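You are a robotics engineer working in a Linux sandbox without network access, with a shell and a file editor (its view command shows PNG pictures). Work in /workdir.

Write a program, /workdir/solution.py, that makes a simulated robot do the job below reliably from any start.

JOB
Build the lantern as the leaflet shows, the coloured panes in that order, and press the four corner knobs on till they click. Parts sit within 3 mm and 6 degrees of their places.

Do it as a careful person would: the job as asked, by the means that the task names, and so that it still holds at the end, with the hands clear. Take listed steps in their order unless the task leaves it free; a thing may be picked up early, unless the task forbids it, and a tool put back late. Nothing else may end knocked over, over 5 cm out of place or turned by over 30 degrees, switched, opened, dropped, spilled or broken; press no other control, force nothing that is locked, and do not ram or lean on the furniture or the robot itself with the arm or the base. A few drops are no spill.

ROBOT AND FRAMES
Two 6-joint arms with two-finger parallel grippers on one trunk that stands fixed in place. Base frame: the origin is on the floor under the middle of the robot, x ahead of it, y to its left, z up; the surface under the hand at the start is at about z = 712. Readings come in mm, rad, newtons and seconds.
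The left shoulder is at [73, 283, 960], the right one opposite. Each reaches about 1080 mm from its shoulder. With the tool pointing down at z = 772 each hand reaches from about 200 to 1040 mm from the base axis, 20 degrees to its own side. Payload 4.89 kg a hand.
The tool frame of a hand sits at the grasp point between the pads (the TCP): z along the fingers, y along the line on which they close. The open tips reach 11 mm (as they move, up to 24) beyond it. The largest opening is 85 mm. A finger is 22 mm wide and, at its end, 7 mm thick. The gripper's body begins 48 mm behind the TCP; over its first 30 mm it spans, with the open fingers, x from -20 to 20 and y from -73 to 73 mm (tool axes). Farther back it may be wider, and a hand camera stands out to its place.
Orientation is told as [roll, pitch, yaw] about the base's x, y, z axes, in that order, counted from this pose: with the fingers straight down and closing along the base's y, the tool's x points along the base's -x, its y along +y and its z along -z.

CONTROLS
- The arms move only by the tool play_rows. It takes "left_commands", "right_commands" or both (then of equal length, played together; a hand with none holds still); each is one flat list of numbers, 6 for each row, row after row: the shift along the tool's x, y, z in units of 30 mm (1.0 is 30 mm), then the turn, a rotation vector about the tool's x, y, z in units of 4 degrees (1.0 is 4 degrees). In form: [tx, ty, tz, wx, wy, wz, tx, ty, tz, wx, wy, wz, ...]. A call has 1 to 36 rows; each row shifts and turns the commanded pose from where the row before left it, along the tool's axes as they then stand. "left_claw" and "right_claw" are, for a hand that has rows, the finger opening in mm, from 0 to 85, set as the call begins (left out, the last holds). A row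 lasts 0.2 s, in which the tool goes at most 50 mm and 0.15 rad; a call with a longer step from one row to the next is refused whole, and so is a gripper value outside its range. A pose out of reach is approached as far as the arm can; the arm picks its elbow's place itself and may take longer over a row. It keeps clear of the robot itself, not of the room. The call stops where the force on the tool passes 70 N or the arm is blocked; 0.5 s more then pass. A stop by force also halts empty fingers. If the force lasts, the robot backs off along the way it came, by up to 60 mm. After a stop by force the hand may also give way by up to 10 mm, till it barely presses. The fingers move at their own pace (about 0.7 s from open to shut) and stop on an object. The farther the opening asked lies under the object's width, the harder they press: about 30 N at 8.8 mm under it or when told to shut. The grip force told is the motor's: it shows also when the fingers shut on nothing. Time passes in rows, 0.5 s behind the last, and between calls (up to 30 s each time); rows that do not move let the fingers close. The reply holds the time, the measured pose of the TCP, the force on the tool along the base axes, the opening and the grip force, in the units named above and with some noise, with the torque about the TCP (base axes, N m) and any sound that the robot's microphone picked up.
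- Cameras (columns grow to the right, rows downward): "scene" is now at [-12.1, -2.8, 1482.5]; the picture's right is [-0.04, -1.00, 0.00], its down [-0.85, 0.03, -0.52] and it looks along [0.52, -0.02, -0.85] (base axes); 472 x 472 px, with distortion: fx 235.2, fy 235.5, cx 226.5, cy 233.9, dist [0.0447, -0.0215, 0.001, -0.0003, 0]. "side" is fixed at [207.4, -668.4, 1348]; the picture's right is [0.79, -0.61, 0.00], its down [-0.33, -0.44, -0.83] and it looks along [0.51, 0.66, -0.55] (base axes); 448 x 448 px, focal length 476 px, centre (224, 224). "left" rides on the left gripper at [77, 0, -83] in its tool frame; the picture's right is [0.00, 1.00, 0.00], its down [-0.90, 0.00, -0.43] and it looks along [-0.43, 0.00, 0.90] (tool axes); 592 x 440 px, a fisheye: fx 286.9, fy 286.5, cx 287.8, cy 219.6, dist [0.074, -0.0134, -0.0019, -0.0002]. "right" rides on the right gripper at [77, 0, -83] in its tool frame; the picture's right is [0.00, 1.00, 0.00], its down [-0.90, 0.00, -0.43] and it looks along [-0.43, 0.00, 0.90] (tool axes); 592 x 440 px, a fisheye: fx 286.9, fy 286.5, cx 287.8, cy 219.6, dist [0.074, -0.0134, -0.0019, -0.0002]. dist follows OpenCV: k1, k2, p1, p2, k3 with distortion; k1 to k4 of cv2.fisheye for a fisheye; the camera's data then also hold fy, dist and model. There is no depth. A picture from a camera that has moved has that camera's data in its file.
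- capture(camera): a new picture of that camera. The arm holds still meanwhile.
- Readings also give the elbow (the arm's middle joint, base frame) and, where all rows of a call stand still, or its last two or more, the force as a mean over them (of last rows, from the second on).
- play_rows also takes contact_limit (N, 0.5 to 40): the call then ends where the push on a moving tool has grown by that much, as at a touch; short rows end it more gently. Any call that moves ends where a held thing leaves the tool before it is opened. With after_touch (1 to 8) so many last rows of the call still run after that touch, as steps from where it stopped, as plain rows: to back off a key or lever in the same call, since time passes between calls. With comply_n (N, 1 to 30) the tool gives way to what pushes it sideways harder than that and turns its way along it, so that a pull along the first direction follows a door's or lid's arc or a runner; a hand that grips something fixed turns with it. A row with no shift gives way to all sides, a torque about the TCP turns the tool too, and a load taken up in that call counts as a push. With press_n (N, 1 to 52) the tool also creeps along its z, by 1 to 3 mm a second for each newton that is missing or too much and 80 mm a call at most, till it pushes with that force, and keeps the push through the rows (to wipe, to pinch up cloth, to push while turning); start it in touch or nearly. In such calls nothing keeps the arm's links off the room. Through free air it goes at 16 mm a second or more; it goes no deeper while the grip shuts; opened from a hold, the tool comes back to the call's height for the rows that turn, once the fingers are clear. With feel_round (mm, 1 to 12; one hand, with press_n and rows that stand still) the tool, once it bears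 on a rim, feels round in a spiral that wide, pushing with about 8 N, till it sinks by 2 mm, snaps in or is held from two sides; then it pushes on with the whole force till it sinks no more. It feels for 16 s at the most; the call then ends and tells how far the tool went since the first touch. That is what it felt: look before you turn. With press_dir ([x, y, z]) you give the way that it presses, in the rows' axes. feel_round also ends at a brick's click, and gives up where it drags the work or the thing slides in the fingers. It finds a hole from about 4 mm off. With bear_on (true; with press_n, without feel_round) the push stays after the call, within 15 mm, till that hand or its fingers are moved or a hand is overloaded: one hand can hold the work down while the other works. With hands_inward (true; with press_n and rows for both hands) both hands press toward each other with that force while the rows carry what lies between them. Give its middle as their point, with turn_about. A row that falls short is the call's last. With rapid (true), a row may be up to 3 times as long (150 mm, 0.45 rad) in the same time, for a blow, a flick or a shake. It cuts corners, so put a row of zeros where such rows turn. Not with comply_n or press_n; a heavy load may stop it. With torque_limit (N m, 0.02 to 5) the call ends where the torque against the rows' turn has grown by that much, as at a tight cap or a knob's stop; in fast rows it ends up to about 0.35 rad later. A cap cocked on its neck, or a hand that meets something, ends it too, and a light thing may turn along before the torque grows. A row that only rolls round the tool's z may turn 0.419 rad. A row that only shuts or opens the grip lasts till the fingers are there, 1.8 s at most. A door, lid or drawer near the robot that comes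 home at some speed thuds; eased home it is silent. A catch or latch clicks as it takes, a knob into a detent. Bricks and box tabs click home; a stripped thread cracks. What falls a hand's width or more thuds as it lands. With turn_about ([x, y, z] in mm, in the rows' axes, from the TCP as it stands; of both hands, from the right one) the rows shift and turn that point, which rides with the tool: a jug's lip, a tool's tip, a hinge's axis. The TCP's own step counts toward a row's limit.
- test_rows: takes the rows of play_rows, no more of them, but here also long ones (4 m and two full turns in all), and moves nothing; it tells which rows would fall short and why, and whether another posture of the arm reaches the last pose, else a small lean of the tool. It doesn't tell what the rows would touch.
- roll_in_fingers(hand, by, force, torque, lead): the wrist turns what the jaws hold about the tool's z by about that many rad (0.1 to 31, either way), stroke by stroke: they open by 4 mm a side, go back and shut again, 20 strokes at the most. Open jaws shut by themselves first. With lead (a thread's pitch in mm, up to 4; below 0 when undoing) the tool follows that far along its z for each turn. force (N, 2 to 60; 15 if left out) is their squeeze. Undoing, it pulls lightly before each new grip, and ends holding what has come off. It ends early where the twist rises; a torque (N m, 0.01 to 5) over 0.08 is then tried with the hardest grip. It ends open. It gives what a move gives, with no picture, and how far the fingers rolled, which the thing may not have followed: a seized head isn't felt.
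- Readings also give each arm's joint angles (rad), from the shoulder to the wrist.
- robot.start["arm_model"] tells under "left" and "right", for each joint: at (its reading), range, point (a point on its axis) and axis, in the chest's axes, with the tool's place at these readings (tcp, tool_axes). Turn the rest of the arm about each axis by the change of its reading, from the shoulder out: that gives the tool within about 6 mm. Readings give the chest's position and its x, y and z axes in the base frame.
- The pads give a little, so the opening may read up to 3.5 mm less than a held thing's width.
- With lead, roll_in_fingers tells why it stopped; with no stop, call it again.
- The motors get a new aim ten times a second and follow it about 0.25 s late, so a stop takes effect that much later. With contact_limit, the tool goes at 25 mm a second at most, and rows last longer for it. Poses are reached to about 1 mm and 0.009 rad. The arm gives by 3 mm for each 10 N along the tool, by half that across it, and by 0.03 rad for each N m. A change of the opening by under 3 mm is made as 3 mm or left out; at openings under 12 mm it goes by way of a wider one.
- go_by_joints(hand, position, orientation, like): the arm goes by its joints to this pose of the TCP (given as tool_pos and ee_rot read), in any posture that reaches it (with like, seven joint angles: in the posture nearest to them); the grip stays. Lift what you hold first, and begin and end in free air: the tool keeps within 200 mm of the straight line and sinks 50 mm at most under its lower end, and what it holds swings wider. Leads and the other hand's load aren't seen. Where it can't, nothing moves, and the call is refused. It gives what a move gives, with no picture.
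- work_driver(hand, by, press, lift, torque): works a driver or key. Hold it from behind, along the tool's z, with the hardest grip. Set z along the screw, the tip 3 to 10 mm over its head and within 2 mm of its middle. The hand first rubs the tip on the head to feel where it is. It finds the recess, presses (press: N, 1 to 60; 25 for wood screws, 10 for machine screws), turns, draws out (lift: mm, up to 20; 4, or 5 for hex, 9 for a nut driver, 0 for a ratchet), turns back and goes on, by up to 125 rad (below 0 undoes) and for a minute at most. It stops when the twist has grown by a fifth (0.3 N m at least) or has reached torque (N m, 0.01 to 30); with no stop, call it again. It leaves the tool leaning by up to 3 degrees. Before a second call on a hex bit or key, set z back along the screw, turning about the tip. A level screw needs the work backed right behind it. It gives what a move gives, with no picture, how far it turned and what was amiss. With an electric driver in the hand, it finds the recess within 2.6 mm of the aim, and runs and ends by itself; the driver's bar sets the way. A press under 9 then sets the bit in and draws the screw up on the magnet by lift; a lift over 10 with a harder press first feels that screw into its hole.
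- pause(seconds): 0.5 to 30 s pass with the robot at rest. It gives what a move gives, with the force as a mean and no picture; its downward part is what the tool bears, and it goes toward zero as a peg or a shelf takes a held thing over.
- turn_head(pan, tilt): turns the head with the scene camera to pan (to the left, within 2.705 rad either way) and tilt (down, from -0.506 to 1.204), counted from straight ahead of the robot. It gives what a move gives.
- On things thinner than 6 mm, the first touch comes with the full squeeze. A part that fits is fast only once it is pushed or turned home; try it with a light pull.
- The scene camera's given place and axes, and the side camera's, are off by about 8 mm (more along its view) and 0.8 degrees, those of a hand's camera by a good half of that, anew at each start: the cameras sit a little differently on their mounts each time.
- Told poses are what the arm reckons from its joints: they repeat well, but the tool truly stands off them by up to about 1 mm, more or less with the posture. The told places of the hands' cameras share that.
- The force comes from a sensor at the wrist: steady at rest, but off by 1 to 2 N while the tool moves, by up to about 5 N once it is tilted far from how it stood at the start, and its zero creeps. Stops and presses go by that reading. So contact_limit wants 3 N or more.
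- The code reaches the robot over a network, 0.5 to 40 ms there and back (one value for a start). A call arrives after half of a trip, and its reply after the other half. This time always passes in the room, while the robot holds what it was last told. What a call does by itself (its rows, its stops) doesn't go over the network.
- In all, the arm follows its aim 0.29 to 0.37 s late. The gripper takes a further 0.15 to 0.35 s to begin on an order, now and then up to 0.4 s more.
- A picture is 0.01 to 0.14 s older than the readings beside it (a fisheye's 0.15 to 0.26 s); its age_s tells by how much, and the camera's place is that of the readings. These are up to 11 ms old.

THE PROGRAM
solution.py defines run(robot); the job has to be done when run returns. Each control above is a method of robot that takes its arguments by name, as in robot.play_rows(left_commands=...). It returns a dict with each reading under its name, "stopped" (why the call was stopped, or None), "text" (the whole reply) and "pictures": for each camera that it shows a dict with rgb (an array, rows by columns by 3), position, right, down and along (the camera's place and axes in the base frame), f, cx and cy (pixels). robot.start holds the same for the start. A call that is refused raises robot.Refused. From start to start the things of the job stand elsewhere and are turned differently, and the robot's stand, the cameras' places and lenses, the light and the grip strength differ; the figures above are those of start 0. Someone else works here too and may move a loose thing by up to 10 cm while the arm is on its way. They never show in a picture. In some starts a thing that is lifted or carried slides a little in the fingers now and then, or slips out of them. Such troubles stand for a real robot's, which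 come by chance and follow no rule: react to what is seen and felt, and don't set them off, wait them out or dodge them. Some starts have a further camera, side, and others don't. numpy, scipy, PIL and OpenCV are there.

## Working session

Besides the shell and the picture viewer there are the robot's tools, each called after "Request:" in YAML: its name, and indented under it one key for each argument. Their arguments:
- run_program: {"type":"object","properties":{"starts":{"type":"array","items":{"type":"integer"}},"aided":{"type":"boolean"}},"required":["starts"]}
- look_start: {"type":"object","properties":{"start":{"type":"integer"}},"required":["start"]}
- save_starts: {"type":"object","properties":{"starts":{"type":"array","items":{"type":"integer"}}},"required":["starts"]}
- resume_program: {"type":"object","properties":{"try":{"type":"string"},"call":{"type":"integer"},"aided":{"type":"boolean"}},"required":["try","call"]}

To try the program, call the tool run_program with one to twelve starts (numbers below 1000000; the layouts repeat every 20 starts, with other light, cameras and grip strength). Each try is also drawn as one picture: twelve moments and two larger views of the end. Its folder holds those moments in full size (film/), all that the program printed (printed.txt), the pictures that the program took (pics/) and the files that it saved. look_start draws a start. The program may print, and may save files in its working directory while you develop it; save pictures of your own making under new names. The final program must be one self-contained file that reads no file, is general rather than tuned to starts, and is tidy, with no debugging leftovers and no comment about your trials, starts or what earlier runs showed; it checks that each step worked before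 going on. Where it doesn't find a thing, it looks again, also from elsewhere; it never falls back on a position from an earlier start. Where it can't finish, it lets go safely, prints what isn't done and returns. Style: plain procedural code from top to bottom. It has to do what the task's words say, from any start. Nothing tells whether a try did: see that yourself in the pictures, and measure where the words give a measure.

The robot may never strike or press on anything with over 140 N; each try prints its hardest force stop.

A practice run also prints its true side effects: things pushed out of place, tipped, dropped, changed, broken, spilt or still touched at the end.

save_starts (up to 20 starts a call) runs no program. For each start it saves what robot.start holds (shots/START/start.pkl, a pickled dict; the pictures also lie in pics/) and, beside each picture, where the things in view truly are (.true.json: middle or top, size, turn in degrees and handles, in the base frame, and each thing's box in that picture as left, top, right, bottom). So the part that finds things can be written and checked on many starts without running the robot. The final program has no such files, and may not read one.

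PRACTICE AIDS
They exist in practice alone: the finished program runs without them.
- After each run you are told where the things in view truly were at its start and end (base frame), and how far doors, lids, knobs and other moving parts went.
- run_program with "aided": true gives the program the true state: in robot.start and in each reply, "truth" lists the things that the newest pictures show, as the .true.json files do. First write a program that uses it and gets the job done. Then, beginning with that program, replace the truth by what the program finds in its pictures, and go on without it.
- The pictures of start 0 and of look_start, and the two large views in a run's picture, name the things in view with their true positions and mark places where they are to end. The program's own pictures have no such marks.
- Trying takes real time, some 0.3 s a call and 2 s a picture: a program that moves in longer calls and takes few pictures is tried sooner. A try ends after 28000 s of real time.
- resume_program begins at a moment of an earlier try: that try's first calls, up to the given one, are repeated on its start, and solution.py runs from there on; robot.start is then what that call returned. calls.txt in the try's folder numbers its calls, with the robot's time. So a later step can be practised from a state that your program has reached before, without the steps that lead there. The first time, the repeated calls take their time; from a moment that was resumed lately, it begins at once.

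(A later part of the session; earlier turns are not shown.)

```bash
cd /workdir && cat src/70_handle.py | head -c 29000
```

```text
# ---------------------------------------------------------------- measuring

def measure_loose(views, part, reach, any_way_up=False):
    """Measures a part that is not yet built in; tells whether it is really there.

    It is taken to have stayed about where it was, unless the pictures clearly show otherwise.
    A pane may tip over within its rack's play, which from above looks much like a shift.
    """
    starts = similar_poses(part) + (fallen_poses(part.kind, centre_of(part)[:3, 3]) if any_way_up else [])
    racked = part.kind == "pane" and part.holder is not None
    if racked:
        best_pose(views, part, [part.pose], [pose(roll=lean) for lean in spread_of(6, 0.25)], world.parts)
    stayed = refine(views, part) + 0.08, part.pose
    moved = home_in(views, part, starts, reach) - 0.12 * racked, part.pose
    score, part.pose = max(stayed, moved, key=lambda result: result[0])
    note(' loose', part.name, [stayed[0], moved[0]], P(part.pose), tilt_of(part.pose))
    return score > 0.38 or match(views, part, world.parts) > 0.6


def measure_held(view, part, grasp):
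    """Measures how a part sits in the fingers now; tells whether it is still there.

    It is taken to have slid towards the tips at most, unless the picture clearly shows more.
    """
    before, pivot = part.pose, grasp.centre
    give = np.array({"light": (0.7, 0.5, 0.7, 2, 2, 0.1), "knob": (0.3, 0.3, 0.6, 0.7, 0.7, 0.1),
                     "roof": (0.7, 0.5, 0.7, 1.5, 1.5, 3)}.get(part.kind, (0.5, 0.3, 0.6, 0.4, 0.4, 0.4)))
    twists = spread_of(12 if part.kind == "roof" else 0, 2)
    starts = turns_of(before, twists) + turns_of(grasp.first, twists)
    slid = (0,), (0,), 1, 0
    pitches = spread_of(39, 3) if part.kind == "roof" else spread_of(15, 1.5)
    swung = spread_of(4, 1), pitches, 3, 0.25 if part.kind == "knob" else 0.08
    results = []
    for across, swings, slack, handicap in (slid, swung):
        slides = shifts(across, (0,), np.arange(-3, 22, slack / 2))
        moves = np.array([slide @ pose(pitch=swing) for slide in slides for swing in swings])
        best_pose([view], part, starts, pivot @ moves @ inverse(pivot))
        distance = np.linalg.norm(step_between(before @ pivot, part.pose @ pivot)[:3])
        unmoved = distance < 1.8 and part.kind != "roof" and slack == 1
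        fit([view], [loose([part], slack * give, before if unmoved else None, pivot)], spans=(4, 3, 2, 2, 2))
        results.append((match([view], part) - handicap, part.pose))
    score, part.pose = max(results, key=lambda result: result[0])
    score *= min(1.0, tint_share([view], part) / 0.4)
    if score < 0.2:
        part.pose = before
    note(' held', part.name, round(score, 2), [r[0] for r in results], D(inverse(grasp.tool) @ pivot, part.pose @ pivot))
    return width_of(grasp.hand) > grasp.grip.shut + (0.7 if score < 0.4 else 0.3)


def measure_fixture(view, fixture):
    """Measures an empty holder, or the base and all that is built on it in one."""
    before = fixture.pose
    if fixture.built:
        parts, level = built_parts(), at_height(upright(before), BOARD_Z + BASE_HEIGHT - 0.5)
    else:
        parts, level = [fixture], None
        best_pose([view], fixture, [before], shifts(spread_of(4, 1), spread_of(4, 1)), world.parts)
    fit([view], [loose(parts, (1.0, 1.0, 0.7, 0.15, 0.15, 0.4), level)], world.parts, spans=(4, 3, 2, 2))
    note(' lantern', D(before, parts[0].pose), P(parts[0].pose), [round(match([view], part, world.parts), 2) for part in parts])


# ---------------------------------------------------------------- taking a part

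def nudge(hand, x=0.0, y=0.0, z=0.0, step=5.0, **options):
    return move(hand, shifted(world.aim[hand], x, y, z), step, **options)


def line_up(hand, goal, **options):
    """Moves to a pose and takes out what is left sideways, in the whole millimetres that the arm can do."""
    if not move(hand, goal, 5, **options):
        return False
    miss = np.round(goal[:2, 3] - tool_of(hand)[:2, 3])
    return not miss.any() or nudge(hand, *miss)


def hover_over(part, goals):
    """Brings a hand above a part, measures the part from there and returns a grasp that suits it, or None."""
    for _ in range(3):
        grasp, planned_for = plan(part, goals), part.pose
        if grasp is None:
            return None
        note('take', part.name, grasp.hand, round(grasp.cost, 1), P(resting(part) @ grasp.tool @ TOOL_DOWN), '->', P(goals[grasp.goal] @ grasp.tool @ TOOL_DOWN))
        call_up(grasp.hand)
        if not travel(grasp.hand, raised(resting(part) @ grasp.tool, 65), grasp.grip.opening):
            return None
        grasp.views, fallen = [look(grasp.hand)], has_fallen(part)
        keep(part.name + '_h', grasp.views[0])
        there = measure_loose(grasp.views, part, 8, part.kind == "knob" and not part.studied)
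        if not there or has_fallen(part) != fallen:
            return None
        change = step_between(planned_for, part.pose)
        if np.linalg.norm(change[:3]) < 8 and np.linalg.norm(change[3:]) < np.radians(8):
            return grasp
    return None


def straddle(hand, tool):
    """Gets the wide open fingers round a pane that is hardly narrower than they are apart.

    One finger goes down beside it first and pushes it along, while the other comes down over the far edge.
    """
    finger = pose(carry(tool, (0, 42.6, fingertip(85))), yaw_of(tool))

    def stance(aside, lean, up):
        return finger @ pose((0, aside, up), roll=-lean) @ inverse(finger) @ tool

    move(hand, stance(3, 6, 6), 3)
    move(hand, stance(3, 6, -4), 0.8, contact_limit=4)
    floor = carry(tool_of(hand), (0, 42.6, fingertip(85)))[2] - finger[2, 3]
    note('  straddle', floor, force_on(hand))
    for aside, lean in ((-2, 6), (-3, 3), (-4, 1), (-5, 0)):
        move(hand, stance(aside, lean, floor + 0.7), 1, contact_limit=20)
        note('  straddle', D(tool, tool_of(hand)), force_on(hand))
    nudge(hand, z=-2, step=0.5, contact_limit=10)
    note('  straddle', D(tool, tool_of(hand)), force_on(hand))


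def lift_out(part):
    """Lifts a part that was just gripped. A post that leans in a hole is righted first, or it would lift the base."""
    hand, tenon = part.hand, part.pose @ pose((0, 0, 3 - TENON))
    if part.kind == "post" and 4 < tilt_of(tool_of(hand) @ tenon) < 30:
        move(hand, upright(tool_of(hand) @ tenon) @ inverse(tenon), 1, contact_limit=12)
        note('  righted', P(tool_of(hand) @ part.pose), force_on(hand))
    nudge(hand, z=26, step=4)


def take(part, goals):
    """Picks a part up in a way that suits one of the goals; returns the grasp, or None if it was not taken."""
    grasp = hover_over(part, goals)
    if grasp is None:
        return None
    hand, grip = grasp.hand, grasp.grip
    barely_fits = grip.width == grip.opening
    move(hand, raised(resting(part) @ grasp.tool, 62))
    if move(hand, raised(resting(part) @ grasp.tool, 14 if barely_fits else 12), 5, rest=1, contact_limit=8):
        views = grasp.views + [look(hand)]
        keep(part.name + '_g', views[1])
        if (evidence(views[1:], part) > 0.15 and measure_loose(views, part, 3)) or has_fallen(part):
            tool = resting(part) @ grasp.tool
            if barely_fits:
                straddle(hand, tool)
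            else:
                line_up(hand, raised(tool, 6))
                if not move(hand, raised(world.aim[hand], tool[2, 3] - world.aim[hand][2, 3]), 2, contact_limit=6):
                    nudge(hand, z=1)
            x, _, z = carry(inverse(tool_of(hand)), tool[:3, 3])
            width = set_claw(hand, grip.shut, 4)
            note(' gripped', width, world.reply[hand + "_finger_force"], force_on(hand), x, z)
            if abs(width - grip.width + 0.5) < 2.5:
                grasp.origin, grasp.holder = resting(part), part.holder
                if part.holder and part.kind != "frame":
                    part.holder.pose = at_height(grasp.origin, part.holder.pose[2, 3])
                grasp.first = pose((x, 0, z)) @ inverse(grasp.tool)
                part.hand, part.holder, part.pose, part.grasp = hand, None, grasp.first, grasp
                lift_out(part)
                return grasp
            set_claw(hand, grip.opening)
    move(hand, raised(world.aim[hand], 65), 20)
    return None


# ---------------------------------------------------------------- placing a part

# How far above its seat a part begins to enter, and how far off it may be there.
SEATS = {"post": (TENON, 0.5), "light": (4, 1.2), "pane": (POST_HEIGHT, 0.6), "frame": (16, 1.8), "knob": (7, 0.7),
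         "roof": (PLUG, 1.0), "rack": (18, 0.7)}


def offset_from(goal, part):
    """How far a held part is from a goal, along the axes of the base frame."""
    return (tool_of(part.hand) @ part.pose)[:3, 3] - goal[:3, 3]


def bring_over(part, grasp, fixture, seat, entry):
    """Carries a part to just above its seat, measuring both on the way; tells whether it is still held."""
    hand = grasp.hand
    travel(hand, shifted(fixture.pose @ seat @ grasp.tool, z=entry + 34))
    for height in (entry + 14, entry + 4):
        view = look(hand)
        there = measure_held(view, part, grasp)
        keep(part.name + '_a', view)
        if not there:
            return False
        measure_fixture(view, fixture)
        move(hand, shifted(fixture.pose @ seat @ inverse(part.pose), z=height), 5, rest=1, contact_limit=6)
    return True


def feel_in(part, goal, entry, play, tries):
    """Lowers a held part until it has entered its seat, trying the likeliest places round the measured one."""
    hand = part.hand
    errors = np.array(block(spread_of(3.5, 0.14), spread_of(3.5, 0.14), (0,)))
    along, across = (errors @ tool_of(hand)[:3, :2]).T
    errors, steps = errors[:, :2], np.array(block(range(-5, 6), range(-5, 6), (0,)))[:, :2]
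    belief = np.exp(-(along / 0.7) ** 2 - (across / 0.5) ** 2)
    belief += 0.04 * np.exp(-(along / 2.0) ** 2 - (across / 1.2) ** 2)

    def fits(place):
        return np.exp(-(np.abs(errors - place).max(axis=1) / (play + 0.15)) ** 3)

    move(hand, shifted(goal @ inverse(part.pose), z=entry + 2.5), 5, contact_limit=6)
    for _ in range(tries):
        here = offset_from(goal, part)
        step = max(steps, key=lambda step: belief @ fits(here[:2] + step))
        if step.any():
            nudge(hand, *step)
        nudge(hand, z=entry - 5 - here[2], step=0.8, contact_limit=5)
        if entry - 3.5 < offset_from(goal, part)[2] < entry - 0.8:
            note('  half', offset_from(goal, part) - (0, 0, entry))
            nudge(hand, z=entry - 5 - offset_from(goal, part)[2], step=0.8, contact_limit=9)
        reached = offset_from(goal, part)
        note('  probe', step, reached - (0, 0, entry), force_on(hand), D(goal, tool_of(hand) @ part.pose)[3:])
        if reached[2] < entry - 3.2:
            return True
        belief *= 1 - 0.95 * fits(reached[:2])
        nudge(hand, z=3)
    return False


def slide_home(part, goal):
    """Lowers a part that has entered its seat until it bears; tells whether it is down.

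    Where it binds on the last stretch, the hand gives way sideways. Higher up that would lever the posts apart.
    """
    hand = part.hand
    for limit in (8, 10, 14, 18):
        if offset_from(goal, part)[2] > 6:
            nudge(hand, z=4 - offset_from(goal, part)[2], step=3, contact_limit=limit)
        nudge(hand, z=-offset_from(goal, part)[2] - 3.5, step=1, contact_limit=limit - 4)
        note(' seated', offset_from(goal, part), force_on(hand))
        if offset_from(goal, part)[2] < {"pane": 7, "knob": 4.2}.get(part.kind, 2.2):
            return True
        if offset_from(goal, part)[2] > 20:
            break
        push = force_on(hand)[:2]
        nudge(hand, *np.sign(push) * (np.abs(push) > 2.5), z=1)
    return False


def let_go(part, grasp, lost=False):
    """Opens the hand and draws it back. A part that was lost is expected on the ground below."""
    part.pose, part.hand = tool_of(grasp.hand) @ part.pose, None
    if lost:
        part.pose = shifted(part.pose, z=-gap_under(part.kind, part.pose))
    set_claw(grasp.hand, grasp.grip.opening)
    nudge(grasp.hand, z=50, step=15, rest=1)


def insert(part, grasp, fixture, seat):
    """Brings a held part into its seat on the base or in a holder and lets go; tells whether it got there.

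    The hand keeps a part that will not go in.
    """
    entry, play = SEATS[part.kind if fixture.built else fixture.kind]
    for tries in (5, 16):
        if not bring_over(part, grasp, fixture, seat, entry):
            note('LOST', part.name, width_of(grasp.hand))
            let_go(part, grasp, lost=True)
            return False
        goal = fixture.pose @ seat
        if feel_in(part, goal, entry, play, tries) and (slide_home(part, goal) or not fixture.built):
            let_go(part, grasp)
            return True
        nudge(grasp.hand, z=entry + 10 - offset_from(goal, part)[2], step=4)
    return False


def set_down(part, grasp, goal):
    """Lowers a held part onto a place until it touches, and lets go; of a post by degrees, or it would topple."""
    hand = grasp.hand
    travel(hand, shifted(goal @ grasp.tool, z=20))
    held = measure_held(look(hand), part, grasp)
    if held:
        move(hand, shifted(goal @ inverse(part.pose), z=12), 5, contact_limit=4)
        nudge(hand, z=-26, step=1.2, contact_limit=4)
        for slack in (-5, -2, 1.2) if part.kind == "post" else ():
            set_claw(hand, grasp.grip.width + slack)
    note('  down', offset_from(goal, part), force_on(grasp.hand), tilt_of(tool_of(hand) @ part.pose))
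    let_go(part, grasp, lost=not held)


# ---------------------------------------------------------------- parts that have fallen or stand badly

def clear_places(part, attitude):
    """Poses just above the board where a part has room in an attitude, turned any way; roomy and handy ones first."""
    heights = height_maps(part)[1]
    rings = [np.array(circle(radius, 1, count=40)) for radius in range(1, 100, 7)]
    spots = carry(world.board, block(range(-115, 60, 25), range(-325, 326, 25), (0,)))
    rooms = np.array([7 * sum(itertools.takewhile(bool, (headroom(heights, spot + ring) > 0 for ring in rings)))
                      for spot in spots])
    chosen = []
    for index in np.argsort(0.12 * np.hypot(spots[:, 0] - 540, spots[:, 1]) - rooms, kind="stable"):
        if rooms[index] > 20 and all(np.linalg.norm(spots[index] - other) > 60 for other in chosen):
            chosen.append(spots[index])
    places = [rested(part.kind, spot, pose(yaw=heading) @ attitude)
              for spot in chosen[:6] for heading in range(0, 360, 30)]
    outlines = [carry(place, part_points(part.kind)) for place in places]
    return [shifted(place, z=7) for place, points in zip(places, outlines)
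            if headroom(heights, points) > -1 and inside_board(points).min() > 5]


def tipped_to(part, angle):
    """A part's attitude after it is tipped the shortest way to an angle from upright."""
    heading = np.degrees(np.arctan2(part.pose[1, 2], part.pose[0, 2]))
    return pose(pitch=angle - tilt_of(part.pose)) @ pose(yaw=-heading) @ part.pose


def move_to(part, places):
    """Takes a part and sets it down at one of some places."""
    if grasp := take(part, places):
        set_down(part, grasp, places[grasp.goal])


def relay(part, places, goals):
    """Carries a part to one of some places from which it can go on to one of its goals; tells whether there is one."""
    ways = pickups(part)
    for place in places if ways else ():
        if plan(part, [place], ways):
            known, part.pose = part.pose, shifted(place, z=-7)
            onward = plan(part, goals)
            part.pose = known
            if onward:
                note('relay', part.name, P(place))
                move_to(part, [place])
                return True
    return False


def small_parts():
    return [part for part in world.parts if part.kind in ("knob", "light", "roof") and not part.built]


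def clear_away(part):
    """Moves a part to a clear place just as it lies; tells whether it can be taken there."""
    places = clear_places(part, part.pose)
    if not plan(part, places):
        return False
    note('room', part.name)
    move_to(part, places)
    look_again(part)
    return True


def make_room(part):
    """Moves a small loose part that lies close beside a part out of the way; tells whether there is one."""
    others = sorted(small_parts(), key=lambda other: apart(other.pose, centre_of(part)))
    return any(other is not part and apart(other.pose, centre_of(part)) < 80 and clear_away(other) for other in others)


def ways_out(points, heights):
    """Level shifts along which nothing is in the way of a part's points, those to the least crowded places first."""
    crowding = cv2.GaussianBlur(np.minimum(heights - TABLE_Z, 110), (0, 0), 15)

    def snags(way):
        return np.sum(under(heights, points + way) > points[:, 2] + 2)

    ways = [way for length in (15, 30, 55) for way in np.array(circle(length, 0, count=16))
            if max(snags(share * way) for share in (0.25, 0.5, 0.75, 1)) <= snags(0) + 0.01 * len(points)]
    return sorted(ways, key=lambda way: under(crowding, points + way).mean() + world.random.normal(0, 2))


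def pushing_poses(points, way, heights):
    """Poses of a hand whose shut fingertips stand on the ground just behind a part's points, to push them some way."""
    ahead, pads = pose(points.mean(axis=0), np.degrees(np.arctan2(way[1], way[0]))), np.vstack(gripper_solids(0)[:2])
    along, aside, _ = carry(inverse(ahead), points).T
    for lane in np.ptp(aside) * np.array([0, 0.15, -0.15]):
        in_lane = np.abs(aside - lane) < 12
        rear = along[in_lane].min()
        highest = 0.75 * points[in_lane & (along < rear + 12), 2].max() + 0.25 * points[:, 2].min()
        for turn, lean in itertools.product(QUARTERS, (0, 15, -15, 30, -30)):
            tips = pose(carry(ahead, (rear - 16, lane, 0)), yaw_of(ahead) + turn, lean)
            tool = tips @ TOOL_DOWN @ pose((0, 0, -fingertip(0)))
            tool = shifted(tool, z=1 - headroom(heights, carry(tool, pads)))
            if carry(tool, pads)[:, 2].min() < highest:
                yield tool


def shove(part):
    """Pushes a part that no grasp reaches towards more room, with the shut fingertips; tells whether it can."""
    maps, all_maps, fist = height_maps(part), height_maps(), hand_points(0)
    points = carry(part.pose, part_points(part.kind))
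    for way in ways_out(points, maps[0]):
        stroke = way + 7 * unit(way)
        options = []
        for tool, hand in itertools.product(pushing_poses(points, way, maps[0]), HANDS):
            cost = effort(hand, tool, fist, all_maps, 50)
            cost += sum(effort(hand, shifted(tool, *share * stroke), fist, maps, 50) for share in (0.3, 0.6, 1))
            if cost < np.inf:
                options.append((cost, hand, tool))
        if options:
            _, hand, tool = min(options, key=lambda option: option[0])
            note('shove', part.name, hand, way, P(tool @ TOOL_DOWN))
            call_up(hand)
            if travel(hand, shifted(tool, z=20), 0):
                nudge(hand, z=-24, step=1.5, contact_limit=4)
                move(hand, shifted(tool_of(hand), z=0.4))
                nudge(hand, *stroke, step=3, contact_limit=10)
                note('  shoved', D(tool, tool_of(hand)), force_on(hand))
                nudge(hand, *-5 * unit(way))
                nudge(hand, z=40, step=10)
                part.pose = shifted(part.pose, *way)
            return True
    return False


def will_be_hemmed_in(part):
    """Whether a hand could hardly get at a part any more beside the finished lantern."""
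    known, lantern = world.parts, new_part("frame", shifted(the("base").pose, z=POST_HEIGHT + KNOB[-1][1]))
    world.parts = [other for other in known if other.kind not in ("post", "pane", "frame")] + [lantern]
    hemmed_in = apart(part.pose, lantern.pose) < 170 and len(pickups(part)) < 6
    world.parts = known
    return hemmed_in


def put_back(part, grasp):
    """Stands a held pane in a free rack, and sets any other part, or a pane that no rack takes, on the board."""
    racks = [grasp.holder] if grasp.holder else free_holders("pane")
    if part.kind == "pane" and racks:
        insert(part, grasp, racks[0], np.eye(4))
    if part.hand:
        put_aside(part, grasp)


def put_aside(part, grasp):
    """Sets a held part down on the board just as it is held."""
    maps, points = height_maps(), hand_points(grasp.grip.opening)
    places = clear_places(part, tool_of(grasp.hand) @ part.pose) + [grasp.origin]
    set_down(part, grasp, min(places, key=lambda place: effort(grasp.hand, place @ grasp.tool, points, maps, 50)))


def right_up(part):
    """Stands a fallen part up, or else lays it where and how that can be done next; tells whether there is a way."""
    if part.kind == "pane":
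        seats = turns_of(np.eye(4), HALVES) + turns_of(pose((0, 0, PANE_HEIGHT), roll=180), HALVES)
        choices = list(itertools.product(free_holders("pane"), seats))
        goals = [rack.pose @ seat for rack, seat in choices]
        if plan(part, goals):
            grasp = take(part, goals)
            if grasp and not insert(part, grasp, *choices[grasp.goal]) and part.hand:
                put_aside(part, grasp)
            return True
    else:
        for angle in {"post": (0,), "roof": (0, 18, 35)}.get(part.kind, (0, 18)):
            goals = clear_places(part, tipped_to(part, angle))
            if plan(part, goals):
                move_to(part, goals)
                return True
    if relay(part, clear_places(part, tipped_to(part, TIPPED[part.kind][0][0])), goals):
        return True
    if relay(part, clear_places(part, part.pose), clear_places(part, tipped_to(part, 86))):
        return True
    note('NOWAY', part.name, P(part.pose))
    return make_room(part) or shove(part)


# ---------------------------------------------------------------- building a part in

def sits_right(hand, part, seat):
    """Whether a part that was let go is seen on its seat, from the hand's place or from two more.

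    If it is not, finds out where it is.
    """
    base, let_go_at, views = the("base"), part.pose, []
    middle = carry(base.pose @ seat, np.mean(LOOKS[part.kind].core, axis=0))
    for swing in (None, 60, -60):
        view = look(hand) if swing is None else look_at(hand, middle, bearing(hand, middle) + swing, 930, ahead=24)
        if view:
            views.append(view)
            if swing is not None:
                measure_fixture(view, base)
            part.pose, part.built = base.pose @ seat, True
            fit([view], [loose([part], (1, 1, 1, 1, 1, 2))], world.parts)
            score, miss = evidence([view], part), step_between(base.pose @ seat, part.pose)
            note(' check', part.name, round(score, 2), D(base.pose @ seat, part.pose))
            keep(part.name + '_c', view)
            part.pose, part.built = base.pose @ seat, score > 0.4 and np.linalg.norm(miss[:3]) < 2.5
            if part.built:
                return True
    part.pose = let_go_at
    if not measure_loose(views, part, 9):
        look_again(part)
    return False


def stands_true(view, post):
    """Whether a picture shows a built post upright in its hole."""
    seat = post.pose
    fit([view], [loose([post], (1, 1, 1, 1, 1, 2))], world.parts)
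    ends = (0, 0, 0), (0, 0, POST_HEIGHT)
    score, miss = evidence([view], post), np.linalg.norm(carry(post.pose, ends) - carry(seat, ends), axis=1).max()
    note('  stands', P(seat)[:2], score, miss)
    post.pose = seat
    return score > 0.5 and miss < 3.5


def find_strayed(views, post):
    """Looks for a post that is not seen upright in its hole, first leaning in it; one that has moved is loose."""
    seat = post.pose
    starts = [seat] + [seat @ pose((0, 0, lean / 2), heading, lean) @ pose(yaw=-heading)
                       for lean in (5, 10, 15, 20) for heading in range(0, 360, 20)]
    score = home_in(views, post, starts, 3)
    note('STRAYED', score, P(seat), P(post.pose))
    post.built = score > 0.3 and tilt_of(post.pose) < 5 and np.linalg.norm(step_between(seat, post.pose)[:3]) < 4
    if post.built:
        post.pose = seat
    elif score < 0.45:
        look_again(post)


def check_posts():
    """Makes sure, from up to three sides, that the posts still stand."""
    base, views = the("base"), []
    doubted = [part for part in built_parts() if part.kind == "post"]
    hand, middle = min(HANDS, key=lambda hand: apart(world.aim[hand], base.pose)), carry(base.pose, (0, 0, 60))
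    for swing in (0, 60, -60):
        if doubted and (view := look_at(hand, middle, bearing(hand, middle) + swing, 930, ahead=24)):
            views.append(view)
            keep('posts', view)
            measure_fixture(view, base)
            doubted = [post for post in doubted if not stands_true(view, post)]
    for post in doubted if views else ():
        find_strayed(views, post)


def has_clicked():
    return world.sounds.rfind("snap") > world.sounds.rfind("pop")


def press_knob(knob):
    """Presses a knob down with the shut fingertips, harder and harder; tells whether it clicked."""
    top = carry(knob.pose, (0, 0, KNOB[-1][1]))
    stances = [(hand, pose(top, bearing(hand, top), -lean) @ TOOL_DOWN @ pose((0, 0, -fingertip(0))))
               for lean in (0, 8, 16) for hand in sorted(HANDS, key=lambda hand: apart(world.aim[hand], knob.pose))]
    hand, tool = min(stances, key=lambda stance: max(MAX_STRETCH, stretch(stance[0], shifted(stance[1], z=25))))
    call_up(hand)
    for _ in range(2):
        if travel(hand, shifted(tool, z=25), 0):
            line_up(hand, shifted(tool, z=7), rest=2, contact_limit=8)
            nudge(hand, z=-12, step=1, contact_limit=4)
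            for force in (12, 20, 28, 36, 44, 52):
                nudge(hand, rest=5, press_n=force, press_dir=(-tool[2, :3]).tolist())
                note('  press', force, tool_of(hand)[:3, 3] - tool[:3, 3], force_on(hand))
                if has_clicked():
                    break
            nudge(hand, z=25, step=8)
        if has_clicked():
            return True
    return False


def feels_wrong(part, grasp):
    """Whether a knob that was taken to stand is too narrow or too wide in the fingers for that."""
    return part.kind == "knob" and world.setbacks < 6 and abs(width_of(grasp.hand) - grasp.grip.width + 0.4) > 0.8


def build_in(part, seats):
    """Takes an upright part to one of some seats; tells whether it sits there, or else finds out where it is."""
    goals, world.sounds = [the("base").pose @ seat for seat in seats], ""
    if not plan(part, goals):
        relayed = part.kind != "pane" and relay(part, clear_places(part, tipped_to(part, 0)), goals)
        if relayed or not make_room(part):
            if world.setbacks and not (relayed or part.holder or part.kind == "post"):
                shove(part)
            look_again(part)
        return False
    grasp = take(part, goals)
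    if grasp and not feels_wrong(part, grasp) and insert(part, grasp, the("base"), seats[grasp.goal]):
        part.built = sits_right(grasp.hand, part, seats[grasp.goal]) and (part.kind != "knob" or press_knob(part))
        return part.built
    if part.hand:
        put_back(part, grasp)
    look_again(part)
    return False


def spare_parts(name):
    return [part for part in parts_named(name) if not part.built]


def install(name, choose):
    """Builds in one part of a name; `choose` names a part and its seats, as poses in the frame of the base."""
    world.misses = []
    for part in filter(will_be_hemmed_in, small_parts() if spare_parts("frame") else ()):
        clear_away(part)
    for attempt in range(20):
        world.setbacks = max(0, attempt - 3)
        if not spare_parts(name):
            search(name)
        if not spare_parts(name):
            raise Unfinished(f"no {name} is to be seen")
        standing = [part for part in spare_parts(name) if not has_fallen(part)]
        fallen = next((part for part in filter(has_fallen, spare_parts(name)) if right_up(part) or not standing), None)
        if fallen:
            look_again(fallen)
        elif build_in(*choose(standing)):
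            return
        note('AGAIN', name)
    raise Unfinished(f"a {name} would not go into its place")
```

```bash
cd /workdir && cat src/70_handle.py | tail -c +29001
```

```text
(no output)
```

```bash
cd /workdir && cat src/55_plan.py
```

```text
# ---------------------------------------------------------------- choosing hand, grasp and way

# centres: points to put between the pads; depths: how far the tips may reach below them; aside: how far from the pads'
# middle they may lie; the part's width, and the jaws' opening round it and on it; turns about the part's z, pitches
# about the closing line and swings about the vertical that it may be taken at.
Grip = namedtuple("Grip", "centres depths aside width opening shut turns pitches swings", defaults=[(0,)])
HALVES, QUARTERS, ALL_ROUND = (0, 180), range(0, 360, 90), range(0, 360, 15)
SLANTS, LEANS = range(-50, 51, 5), (0, 12, -12, 24, -24, 36, -36)
PANE_RIM = [point for point in block((0, -30, 30), (0,), (78, 12, 45)) if point != (0, 0, 45)]
GRIPS = {
    "post": [Grip([(0, 0, 76)], (20,), 0, 18.0, 38, 0, QUARTERS, (0, 10, -10, 20, -20))],
    "pane": [Grip([(0, 0, 72)], (18,), 0, 3.0, 24, 0, HALVES, (0, 10, -10))],
    "frame": [Grip([(0, 44, 4.5)], (10, 3.5), 0, 32.0, 54, 0, QUARTERS, (0,)),
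              Grip(block((13, -13), (44,), (4.5,)), (7, 3.5), 0, 32.0, 48, 0, QUARTERS, LEANS)],
    "light": [Grip([(0, 0, 12)], (6,), 6, 38.0, 54, 36, ALL_ROUND, (0, 12, -12, 24, -24))],
    "knob": [Grip([(0, 0, 10.5)], (8.5, 6), 6, 19.0, 32, 0, ALL_ROUND, (0, 12, -12, 24, -24, 34, -34)),
             Grip(block((0, 6.5, -6.5), (0,), (10.5,)), (8.5, 5), 0, 19.0, 27, 0, ALL_ROUND, (0, 8, -8, 16, -16))],
    "roof": [Grip([(0, 0, 43)], (18.5,), 0, 20.0, 44, 0, ALL_ROUND, (0,))],
}
FALLEN_GRIPS = {
    "post": [Grip(block((0,), (0,), (76, 60, 44, 28, 12)), (8, 6.5), 6, 18.0, 30, 0, QUARTERS, SLANTS)],
    "pane": [Grip(PANE_RIM, (18, 8), 0, 3.0, 20, 0, HALVES, SLANTS),
             Grip(block((0,), (0,), (68, 22, 56, 34)), (8, 0), 8, 85.0, 85, 76, (90, 270), SLANTS)],
    "light": [Grip([(0, 0, 10)], (12, 6), 3, 38.0, 50, 36, HALVES, SLANTS)],
    "knob": [Grip([(0, 0, 10.5)], (8, 6.5), 6, 19.0, 30, 0, HALVES, SLANTS),
             Grip([(0, 0, 10)], (8, 6.5), 6, 20.0, 29, 0, HALVES, (0, 20, -20), (90, 25, -25, 50, -50, 70, -70)),
             Grip([(0, 0, 10)], (8, 5), 6, 20.0, 27, 0, HALVES, LEANS, range(-90, 90, 15))],
    "roof": [Grip([(0, 0, 42)], (8, 6.5), 6, 20.0, 40, 0, range(0, 360, 45), SLANTS),
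             Grip(block((0, 16, -16), (0,), (1,)), (14, 6), 0, 66.0, 78, 0, QUARTERS, SLANTS)],
}
WRIST_BULK = np.array(circle(55, -30, count=10) + circle(25, -58, count=5))
MAP_CORNER, MAP_CELLS = np.array([200.0, -850.0]), (500, 850)
TRAVEL_FLOOR = TABLE_Z + 75     # nothing travels level lower than this


@lru_cache(maxsize=None)
def hand_points(*widths):
    """Points all over the hand at some openings, in the tool frame."""
    housing = [turned_solid([(41, -88), (41, -230)]), block((20, 99), (-17, 17), (-78, -122)),
               block((-58, -20), (-19, 19), (-78, -122)), block((-20, 20), (-40, 40), (-47, -60))]
    pieces = housing + [piece for width in widths for piece in gripper_solids(width)]
    return np.array([point for piece in pieces for point in surface_points(piece)])


def height_maps(without=None):
    """The heights of all that stands on the table, widened by a small and by a comfortable margin."""
    things = [carry(world.board, square(1, 0) * np.r_[BOARD, 0])]
    things += [carry(part.pose, piece.corners) for part in world.parts for piece in SHAPES[part.kind].solids
               if part is not without and not part.hand and part.kind != "leaflet"]
    heights = np.full(MAP_CELLS, TABLE_Z, np.float32)
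    for corners in sorted(things, key=lambda corners: corners[:, 2].max()):
        hull = cv2.convexHull(np.round((corners[:, :2] - MAP_CORNER)[:, ::-1] / CELL * 16).astype(np.int32))
        cv2.fillConvexPoly(heights, hull, float(corners[:, 2].max()), shift=4)
    cells = np.dstack([*np.indices(MAP_CELLS) * CELL + MAP_CORNER[:, None, None], np.zeros(MAP_CELLS)])
    behind, aside, _ = carry(inverse(the("leaflet").pose), cells).transpose(2, 0, 1)
    leaflet = np.where((behind > 102) & (np.abs(aside) < 213), np.minimum(TABLE_Z + 6 + 1.75 * (behind - 102), 990), 0)
    wall = np.where(behind > 270, 1400, 0)
    heights = np.maximum.reduce([heights, leaflet, wall]).astype(np.float32)
    return [cv2.dilate(heights, cv2.getStructuringElement(cv2.MORPH_ELLIPSE, (size, size))) for size in (3, 9)]


def under(heights, points):
    cells = np.clip(np.round((points[:, :2] - MAP_CORNER) / CELL).astype(int), 0, np.array(MAP_CELLS) - 1)
    return heights[cells[:, 0], cells[:, 1]]


def headroom(heights, points):
    return float(np.min(points[:, 2] - under(heights, points)))


def clearance(hand, tool, points, heights):
    """How far a hand and its wrist are above all that is under them."""
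    joints, room = wrist_joints(hand, tool), headroom(heights, carry(tool, points))
    return room if joints is None else min(room, headroom(heights, (joints[:, None] + WRIST_BULK).reshape(-1, 3)) - 10)


def raised(tool, distance):
    """A pose drawn back upwards, square to the line on which the fingers close."""
    return shifted(tool, *distance * unit((0, 0, 1) - tool[2, 1] * tool[:3, 1]))


def effort(hand, tool, points, maps, rise, most=np.inf):
    """How awkward a pose is for a hand that comes from above; infinite if it cannot be taken or exceeds a bound."""
    tilt = np.degrees(np.arccos(max(-1, min(1, -tool[2, 2]))))
    cost = 0.2 * tilt + 0.01 * max(0, tilt - 35) ** 2 + 10 * abs(tool[2, 1])
    if cost > most or tilt > 66 or abs(yaw_of(tool)) > 150:
        return np.inf
    reach = stretch(hand, tool)
    cost += 0.15 * max(0, reach - 750) + 0.015 * abs(yaw_of(tool) - bearing(hand, tool[:3, 3]))
    if cost > most or reach > MAX_STRETCH or stretch(hand, shifted(tool, z=rise)) > MAX_STRETCH + 8:
        return np.inf
    if keeps_falling_short(hand, tool):
        return np.inf
    approach = (0, 30, 65) if abs(tool[2, 1]) > 0.15 else (0,)
    if any(clearance(hand, raised(tool, up), points, maps[0]) < 0.3 for up in approach):
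        return np.inf
    return cost + 4 * (clearance(hand, tool, points, maps[1]) < 0.3)


def grips_of(part):
    return (FALLEN_GRIPS if has_fallen(part) else GRIPS)[part.kind]


def comes_down_freely(part, grip, tool):
    """Whether the open fingers pass by a leaning frame's bars on their way down to a grasp."""
    if part.kind != "frame":
        return True
    points = carry(part.pose @ tool, hand_points(grip.opening))
    return not hidden(points, raised(part.pose @ tool, 1e4)[:3, 3], SHAPES[part.kind].solids, part.pose, 1.5).any()


def grasps_of(part, grip):
    """Each way to take a part with a grip: its drawback, and the poses of pad centre and tool in the part's frame."""
    for turn, (rank, point), swing, pitch, depth in itertools.product(
            grip.turns, enumerate(grip.centres), grip.swings, grip.pitches, grip.depths):
        up = (part.pose @ pose(yaw=turn))[2]
        tipped = np.degrees(np.arctan2(up[0], up[2])) if has_fallen(part) else 0
        centre = pose(yaw=turn) @ pose(point, pitch=tipped) @ pose(yaw=swing, pitch=pitch) @ TOOL_DOWN
        aside = np.clip(pitch / 5, -grip.aside, grip.aside)
        beyond = min(depth, (depth - (11 - abs(aside)) * np.sin(np.radians(abs(pitch)))) / np.cos(np.radians(pitch)))
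        tool = centre @ pose((aside, 0, beyond - fingertip(grip.width)))
        x, _, z = carry(inverse(tool), part_points(part.kind)).T
        clear_of_palm = np.all(z > np.where(np.abs(x) < 26, -44, -70))
        level_enough = abs(up[1]) < (0.85 if grip.width < grip.opening else 0.3)
        if clear_of_palm and level_enough and comes_down_freely(part, grip, tool):
            yield grip.depths[0] - depth + rank, centre, tool


def resting(part):
    """A part's pose between the fingers, which right it where it only leans a little."""
    return upright(part.pose) if tilt_of(part.pose) < 4.5 else part.pose


def is_screened(part, hand, tool):
    """Whether the lantern hides a part from a hand's camera just above a grasp."""
    camera, middle = carry(raised(tool, 12), world.mount[hand][:3, 3]), centre_of(part)[None, :3, 3]
    return any(hidden(middle, camera, SHAPES[other.kind].solids, other.pose, 4).any()
               for other in built_parts() if other.kind in ("pane", "frame"))


def pickups(part):
    """The ways in which a hand can take a part where it lies: the easiest first, but ever more mixed after setbacks."""
    maps, place, ways, whims = height_maps(part), resting(part), [], np.random.default_rng(world.setbacks)
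    for rank, grip in enumerate(grips_of(part)):
        points = hand_points(grip.width, grip.opening)
        for (drawback, centre, tool), hand in itertools.product(grasps_of(part, grip), HANDS):
            whim = whims.uniform(0, 2 * world.setbacks)
            cost = 12 * rank + drawback + effort(hand, place @ tool, points, maps, 130) + whim
            if cost < np.inf:
                cost += 15 * is_screened(part, hand, place @ tool)
                ways.append(SimpleNamespace(cost=cost, hand=hand, grip=grip, centre=centre, tool=tool))
    return sorted(ways, key=lambda way: way.cost)


def plan(part, goals, ways=None):
    """The easiest hand, grasp and goal for bringing a part to one of some goals, or None."""
    maps, best, least = height_maps(part), None, np.inf
    rise = 50 if has_fallen(part) or part.kind in ("knob", "roof") else 135
    for way in pickups(part) if ways is None else ways:
        points = hand_points(way.grip.width, way.grip.opening)
        for index, goal in enumerate(goals if way.cost < least else ()):
            total = way.cost + effort(way.hand, goal @ way.tool, points, maps, rise, least - way.cost)
            if total < least:
                best, least = SimpleNamespace(**vars(way), goal=index), total
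    return best


def held_by(hand):
    return next((part for part in world.parts if part.hand == hand), None)


def travel(hand, goal, claw=None):
    """Goes straight up as far as need be, across above everything in the way, and straight down to a pose."""
    start, load = world.aim[hand], held_by(hand)
    points = hand_points(round(width_of(hand)), round(width_of(hand) if claw is None else claw))
    if load:
        points = np.vstack([points, carry(load.pose, part_points(load.kind))])
    heights = np.maximum(height_maps()[1] + 12, TRAVEL_FLOOR)
    across = path(start, at_height(goal, start[2, 3]), 8)
    level = start[2, 3] - min(clearance(hand, tool, points, heights) for tool in across)
    if level > start[2, 3] + 1 and not go(hand, at_height(start, level), 25):
        return False
    if level < goal[2, 3] + 1:
        return go(hand, goal, claw=claw, rest=1)
    return go(hand, at_height(goal, level), claw=claw) and go(hand, goal, 25, rest=1)


def park(hand):
    """Takes a hand out to its side; tells whether it is there."""
    place = pose((450, 500 if hand == "left" else -500, 1000)) @ TOOL_DOWN
    return any(apart(world.aim[hand], place) < 10 or travel(hand, place) for _ in range(2))


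def call_up(hand):
    """Makes room for a hand."""
    if not park("right" if hand == "left" else "left"):
        raise Unfinished("one arm cannot get out of the other's way")


def viewpoint(hand, target, yaw, height, lean=0.0, towards=0.0, ahead=20.0):
    """A tool pose at a height from which the camera sees a target, `ahead` degrees off the fingers' line."""
    tool = pose(yaw=towards, pitch=-lean) @ pose(yaw=yaw - towards) @ TOOL_DOWN
    camera = carry(tool, world.mount[hand][:3, 3])
    ray = tool[:3, :3] @ (-np.sin(np.radians(ahead)), 0, np.cos(np.radians(ahead)))
    tool[:3, 3] = target - camera + ray * (height + camera[2] - target[2]) / ray[2]
    return tool


def look_at(hand, target, yaw, height, lean=0.0, towards=None, ahead=20.0, claw=85):
    """A picture of a target, from higher up and with another lean if room and reach need that; None if it cannot."""
    towards = bearing(hand, target) if towards is None else towards
    heights = height_maps()[1]
    for lift, more in itertools.product((0, 30, 60), (0, 8, 16, 24, 32, -8, -16, -24)):
        tool = viewpoint(hand, target, yaw, height + lift, lean + more, towards, ahead)
        in_reach = stretch(hand, tool) < MAX_STRETCH and abs(yaw) < 150
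        if in_reach and clearance(hand, tool, hand_points(claw), heights) > 10:
            call_up(hand)
            return look(hand) if travel(hand, tool, claw) else None
    return None
```

Request:
save_starts:
  starts: [5020,5021,5022,5023,5024,5025,5026,5027,5028,5029,5030,5031,5032,5033,5034,5035,5036,5037,5038,5039]

```text
shots/5020: start.pkl, pics/000_scene.true.json, pics/000_right.true.json, pics/000_left.true.json, pics/000_side.true.json
shots/5021: start.pkl, pics/000_scene.true.json, pics/000_right.true.json, pics/000_left.true.json, pics/000_side.true.json
shots/5022: start.pkl, pics/000_scene.true.json, pics/000_right.true.json, pics/000_left.true.json, pics/000_side.true.json
shots/5023: start.pkl, pics/000_scene.true.json, pics/000_right.true.json, pics/000_left.true.json, pics/000_side.true.json
shots/5024: start.pkl, pics/000_scene.true.json, pics/000_right.true.json, pics/000_left.true.json, pics/000_side.true.json
shots/5025: start.pkl, pics/000_scene.true.json, pics/000_right.true.json, pics/000_left.true.json, pics/000_side.true.json
shots/5026: start.pkl, pics/000_scene.true.json, pics/000_right.true.json, pics/000_left.true.json, pics/000_side.true.json
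shots/5027: start.pkl, pics/000_scene.true.json, pics/000_right.true.json, pics/000_left.true.json, pics/000_side.true.json
shots/5028: start.pkl, pics/000_scene.true.json, pics/000_right.true.json, pics/000_left.true.json, pics/000_side.true.json
shots/5029: start.pkl, pics/000_scene.true.json, pics/000_right.true.json, pics/000_left.true.json, pics/000_side.true.json
shots/5030: start.pkl, pics/000_scene.true.json, pics/000_right.true.json, pics/000_left.true.json, pics/000_side.true.json
shots/5031: start.pkl, pics/000_scene.true.json, pics/000_right.true.json, pics/000_left.true.json, pics/000_side.true.json
shots/5032: start.pkl, pics/000_scene.true.json, pics/000_right.true.json, pics/000_left.true.json, pics/000_side.true.json
shots/5033: start.pkl, pics/000_scene.true.json, pics/000_right.true.json, pics/000_left.true.json, pics/000_side.true.json
shots/5034: start.pkl, pics/000_scene.true.json, pics/000_right.true.json, pics/000_left.true.json, pics/000_side.true.json
shots/5035: start.pkl, pics/000_scene.true.json, pics/000_right.true.json, pics/000_left.true.json, pics/000_side.true.json
shots/5036: start.pkl, pics/000_scene.true.json, pics/000_right.true.json, pics/000_left.true.json, pics/000_side.true.json
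shots/5037: start.pkl, pics/000_scene.true.json, pics/000_right.true.json, pics/000_left.true.json, pics/000_side.true.json
shots/5038: start.pkl, pics/000_scene.true.json, pics/000_right.true.json, pics/000_left.true.json, pics/000_side.true.json
shots/5039: start.pkl, pics/000_scene.true.json, pics/000_right.true.json, pics/000_left.true.json, pics/000_side.true.json
```

Request:
save_starts:
  starts: [5040,5041,5042,5043,5044,5045,5046,5047,5048,5049,5050,5051,5052,5053,5054,5055,5056,5057,5058,5059]

```text
shots/5040: start.pkl, pics/000_scene.true.json, pics/000_right.true.json, pics/000_left.true.json, pics/000_side.true.json
shots/5041: start.pkl, pics/000_scene.true.json, pics/000_right.true.json, pics/000_left.true.json, pics/000_side.true.json
shots/5042: start.pkl, pics/000_scene.true.json, pics/000_right.true.json, pics/000_left.true.json, pics/000_side.true.json
shots/5043: start.pkl, pics/000_scene.true.json, pics/000_right.true.json, pics/000_left.true.json, pics/000_side.true.json
shots/5044: start.pkl, pics/000_scene.true.json, pics/000_right.true.json, pics/000_left.true.json, pics/000_side.true.json
shots/5045: start.pkl, pics/000_scene.true.json, pics/000_right.true.json, pics/000_left.true.json, pics/000_side.true.json
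shots/5046: start.pkl, pics/000_scene.true.json, pics/000_right.true.json, pics/000_left.true.json, pics/000_side.true.json
shots/5047: start.pkl, pics/000_scene.true.json, pics/000_right.true.json, pics/000_left.true.json, pics/000_side.true.json
shots/5048: start.pkl, pics/000_scene.true.json, pics/000_right.true.json, pics/000_left.true.json, pics/000_side.true.json
shots/5049: start.pkl, pics/000_scene.true.json, pics/000_right.true.json, pics/000_left.true.json, pics/000_side.true.json
shots/5050: start.pkl, pics/000_scene.true.json, pics/000_right.true.json, pics/000_left.true.json, pics/000_side.true.json
shots/5051: start.pkl, pics/000_scene.true.json, pics/000_right.true.json, pics/000_left.true.json, pics/000_side.true.json
shots/5052: start.pkl, pics/000_scene.true.json, pics/000_right.true.json, pics/000_left.true.json, pics/000_side.true.json
shots/5053: start.pkl, pics/000_scene.true.json, pics/000_right.true.json, pics/000_left.true.json, pics/000_side.true.json
shots/5054: start.pkl, pics/000_scene.true.json, pics/000_right.true.json, pics/000_left.true.json, pics/000_side.true.json
shots/5055: start.pkl, pics/000_scene.true.json, pics/000_right.true.json, pics/000_left.true.json, pics/000_side.true.json
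shots/5056: start.pkl, pics/000_scene.true.json, pics/000_right.true.json, pics/000_left.true.json, pics/000_side.true.json
shots/5057: start.pkl, pics/000_scene.true.json, pics/000_right.true.json, pics/000_left.true.json, pics/000_side.true.json
shots/5058: start.pkl, pics/000_scene.true.json, pics/000_right.true.json, pics/000_left.true.json, pics/000_side.true.json
shots/5059: start.pkl, pics/000_scene.true.json, pics/000_right.true.json, pics/000_left.true.json, pics/000_side.true.json
```

Request:
save_starts:
  starts: [5060,5061,5062,5063,5064,5065,5066,5067,5068,5069,5070,5071,5072,5073,5074,5075,5076,5077,5078,5079]

```text
shots/5060: start.pkl, pics/000_scene.true.json, pics/000_right.true.json, pics/000_left.true.json, pics/000_side.true.json
shots/5061: start.pkl, pics/000_scene.true.json, pics/000_right.true.json, pics/000_left.true.json, pics/000_side.true.json
shots/5062: start.pkl, pics/000_scene.true.json, pics/000_right.true.json, pics/000_left.true.json, pics/000_side.true.json
shots/5063: start.pkl, pics/000_scene.true.json, pics/000_right.true.json, pics/000_left.true.json, pics/000_side.true.json
shots/5064: start.pkl, pics/000_scene.true.json, pics/000_right.true.json, pics/000_left.true.json, pics/000_side.true.json
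shots/5065: start.pkl, pics/000_scene.true.json, pics/000_right.true.json, pics/000_left.true.json, pics/000_side.true.json
shots/5066: start.pkl, pics/000_scene.true.json, pics/000_right.true.json, pics/000_left.true.json, pics/000_side.true.json
shots/5067: start.pkl, pics/000_scene.true.json, pics/000_right.true.json, pics/000_left.true.json, pics/000_side.true.json
shots/5068: start.pkl, pics/000_scene.true.json, pics/000_right.true.json, pics/000_left.true.json, pics/000_side.true.json
shots/5069: start.pkl, pics/000_scene.true.json, pics/000_right.true.json, pics/000_left.true.json, pics/000_side.true.json
shots/5070: start.pkl, pics/000_scene.true.json, pics/000_right.true.json, pics/000_left.true.json, pics/000_side.true.json
shots/5071: start.pkl, pics/000_scene.true.json, pics/000_right.true.json, pics/000_left.true.json, pics/000_side.true.json
shots/5072: start.pkl, pics/000_scene.true.json, pics/000_right.true.json, pics/000_left.true.json, pics/000_side.true.json
shots/5073: start.pkl, pics/000_scene.true.json, pics/000_right.true.json, pics/000_left.true.json, pics/000_side.true.json
shots/5074: start.pkl, pics/000_scene.true.json, pics/000_right.true.json, pics/000_left.true.json, pics/000_side.true.json
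shots/5075: start.pkl, pics/000_scene.true.json, pics/000_right.true.json, pics/000_left.true.json, pics/000_side.true.json
shots/5076: start.pkl, pics/000_scene.true.json, pics/000_right.true.json, pics/000_left.true.json, pics/000_side.true.json
shots/5077: start.pkl, pics/000_scene.true.json, pics/000_right.true.json, pics/000_left.true.json, pics/000_side.true.json
shots/5078: start.pkl, pics/000_scene.true.json, pics/000_right.true.json, pics/000_left.true.json, pics/000_side.true.json
shots/5079: start.pkl, pics/000_scene.true.json, pics/000_right.true.json, pics/000_left.true.json, pics/000_side.true.json
```

Request:
save_starts:
  starts: [5080,5081,5082,5083,5084,5085,5086,5087,5088,5089,5090,5091,5092,5093,5094,5095,5096,5097,132,138]

```text
shots/5080: start.pkl, pics/000_scene.true.json, pics/000_right.true.json, pics/000_left.true.json, pics/000_side.true.json
shots/5081: start.pkl, pics/000_scene.true.json, pics/000_right.true.json, pics/000_left.true.json, pics/000_side.true.json
shots/5082: start.pkl, pics/000_scene.true.json, pics/000_right.true.json, pics/000_left.true.json, pics/000_side.true.json
shots/5083: start.pkl, pics/000_scene.true.json, pics/000_right.true.json, pics/000_left.true.json, pics/000_side.true.json
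shots/5084: start.pkl, pics/000_scene.true.json, pics/000_right.true.json, pics/000_left.true.json, pics/000_side.true.json
shots/5085: start.pkl, pics/000_scene.true.json, pics/000_right.true.json, pics/000_left.true.json, pics/000_side.true.json
shots/5086: start.pkl, pics/000_scene.true.json, pics/000_right.true.json, pics/000_left.true.json, pics/000_side.true.json
shots/5087: start.pkl, pics/000_scene.true.json, pics/000_right.true.json, pics/000_left.true.json, pics/000_side.true.json
shots/5088: start.pkl, pics/000_scene.true.json, pics/000_right.true.json, pics/000_left.true.json, pics/000_side.true.json
shots/5089: start.pkl, pics/000_scene.true.json, pics/000_right.true.json, pics/000_left.true.json, pics/000_side.true.json
shots/5090: start.pkl, pics/000_scene.true.json, pics/000_right.true.json, pics/000_left.true.json, pics/000_side.true.json
shots/5091: start.pkl, pics/000_scene.true.json, pics/000_right.true.json, pics/000_left.true.json, pics/000_side.true.json
shots/5092: start.pkl, pics/000_scene.true.json, pics/000_right.true.json, pics/000_left.true.json, pics/000_side.true.json
shots/5093: start.pkl, pics/000_scene.true.json, pics/000_right.true.json, pics/000_left.true.json, pics/000_side.true.json
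shots/5094: start.pkl, pics/000_scene.true.json, pics/000_right.true.json, pics/000_left.true.json, pics/000_side.true.json
shots/5095: start.pkl, pics/000_scene.true.json, pics/000_right.true.json, pics/000_left.true.json, pics/000_side.true.json
shots/5096: start.pkl, pics/000_scene.true.json, pics/000_right.true.json, pics/000_left.true.json, pics/000_side.true.json
shots/5097: start.pkl, pics/000_scene.true.json, pics/000_right.true.json, pics/000_left.true.json, pics/000_side.true.json
shots/132: start.pkl, pics/000_scene.true.json, pics/000_right.true.json, pics/000_left.true.json, pics/000_side.true.json
shots/138: start.pkl, pics/000_scene.true.json, pics/000_right.true.json, pics/000_left.true.json, pics/000_side.true.json
```

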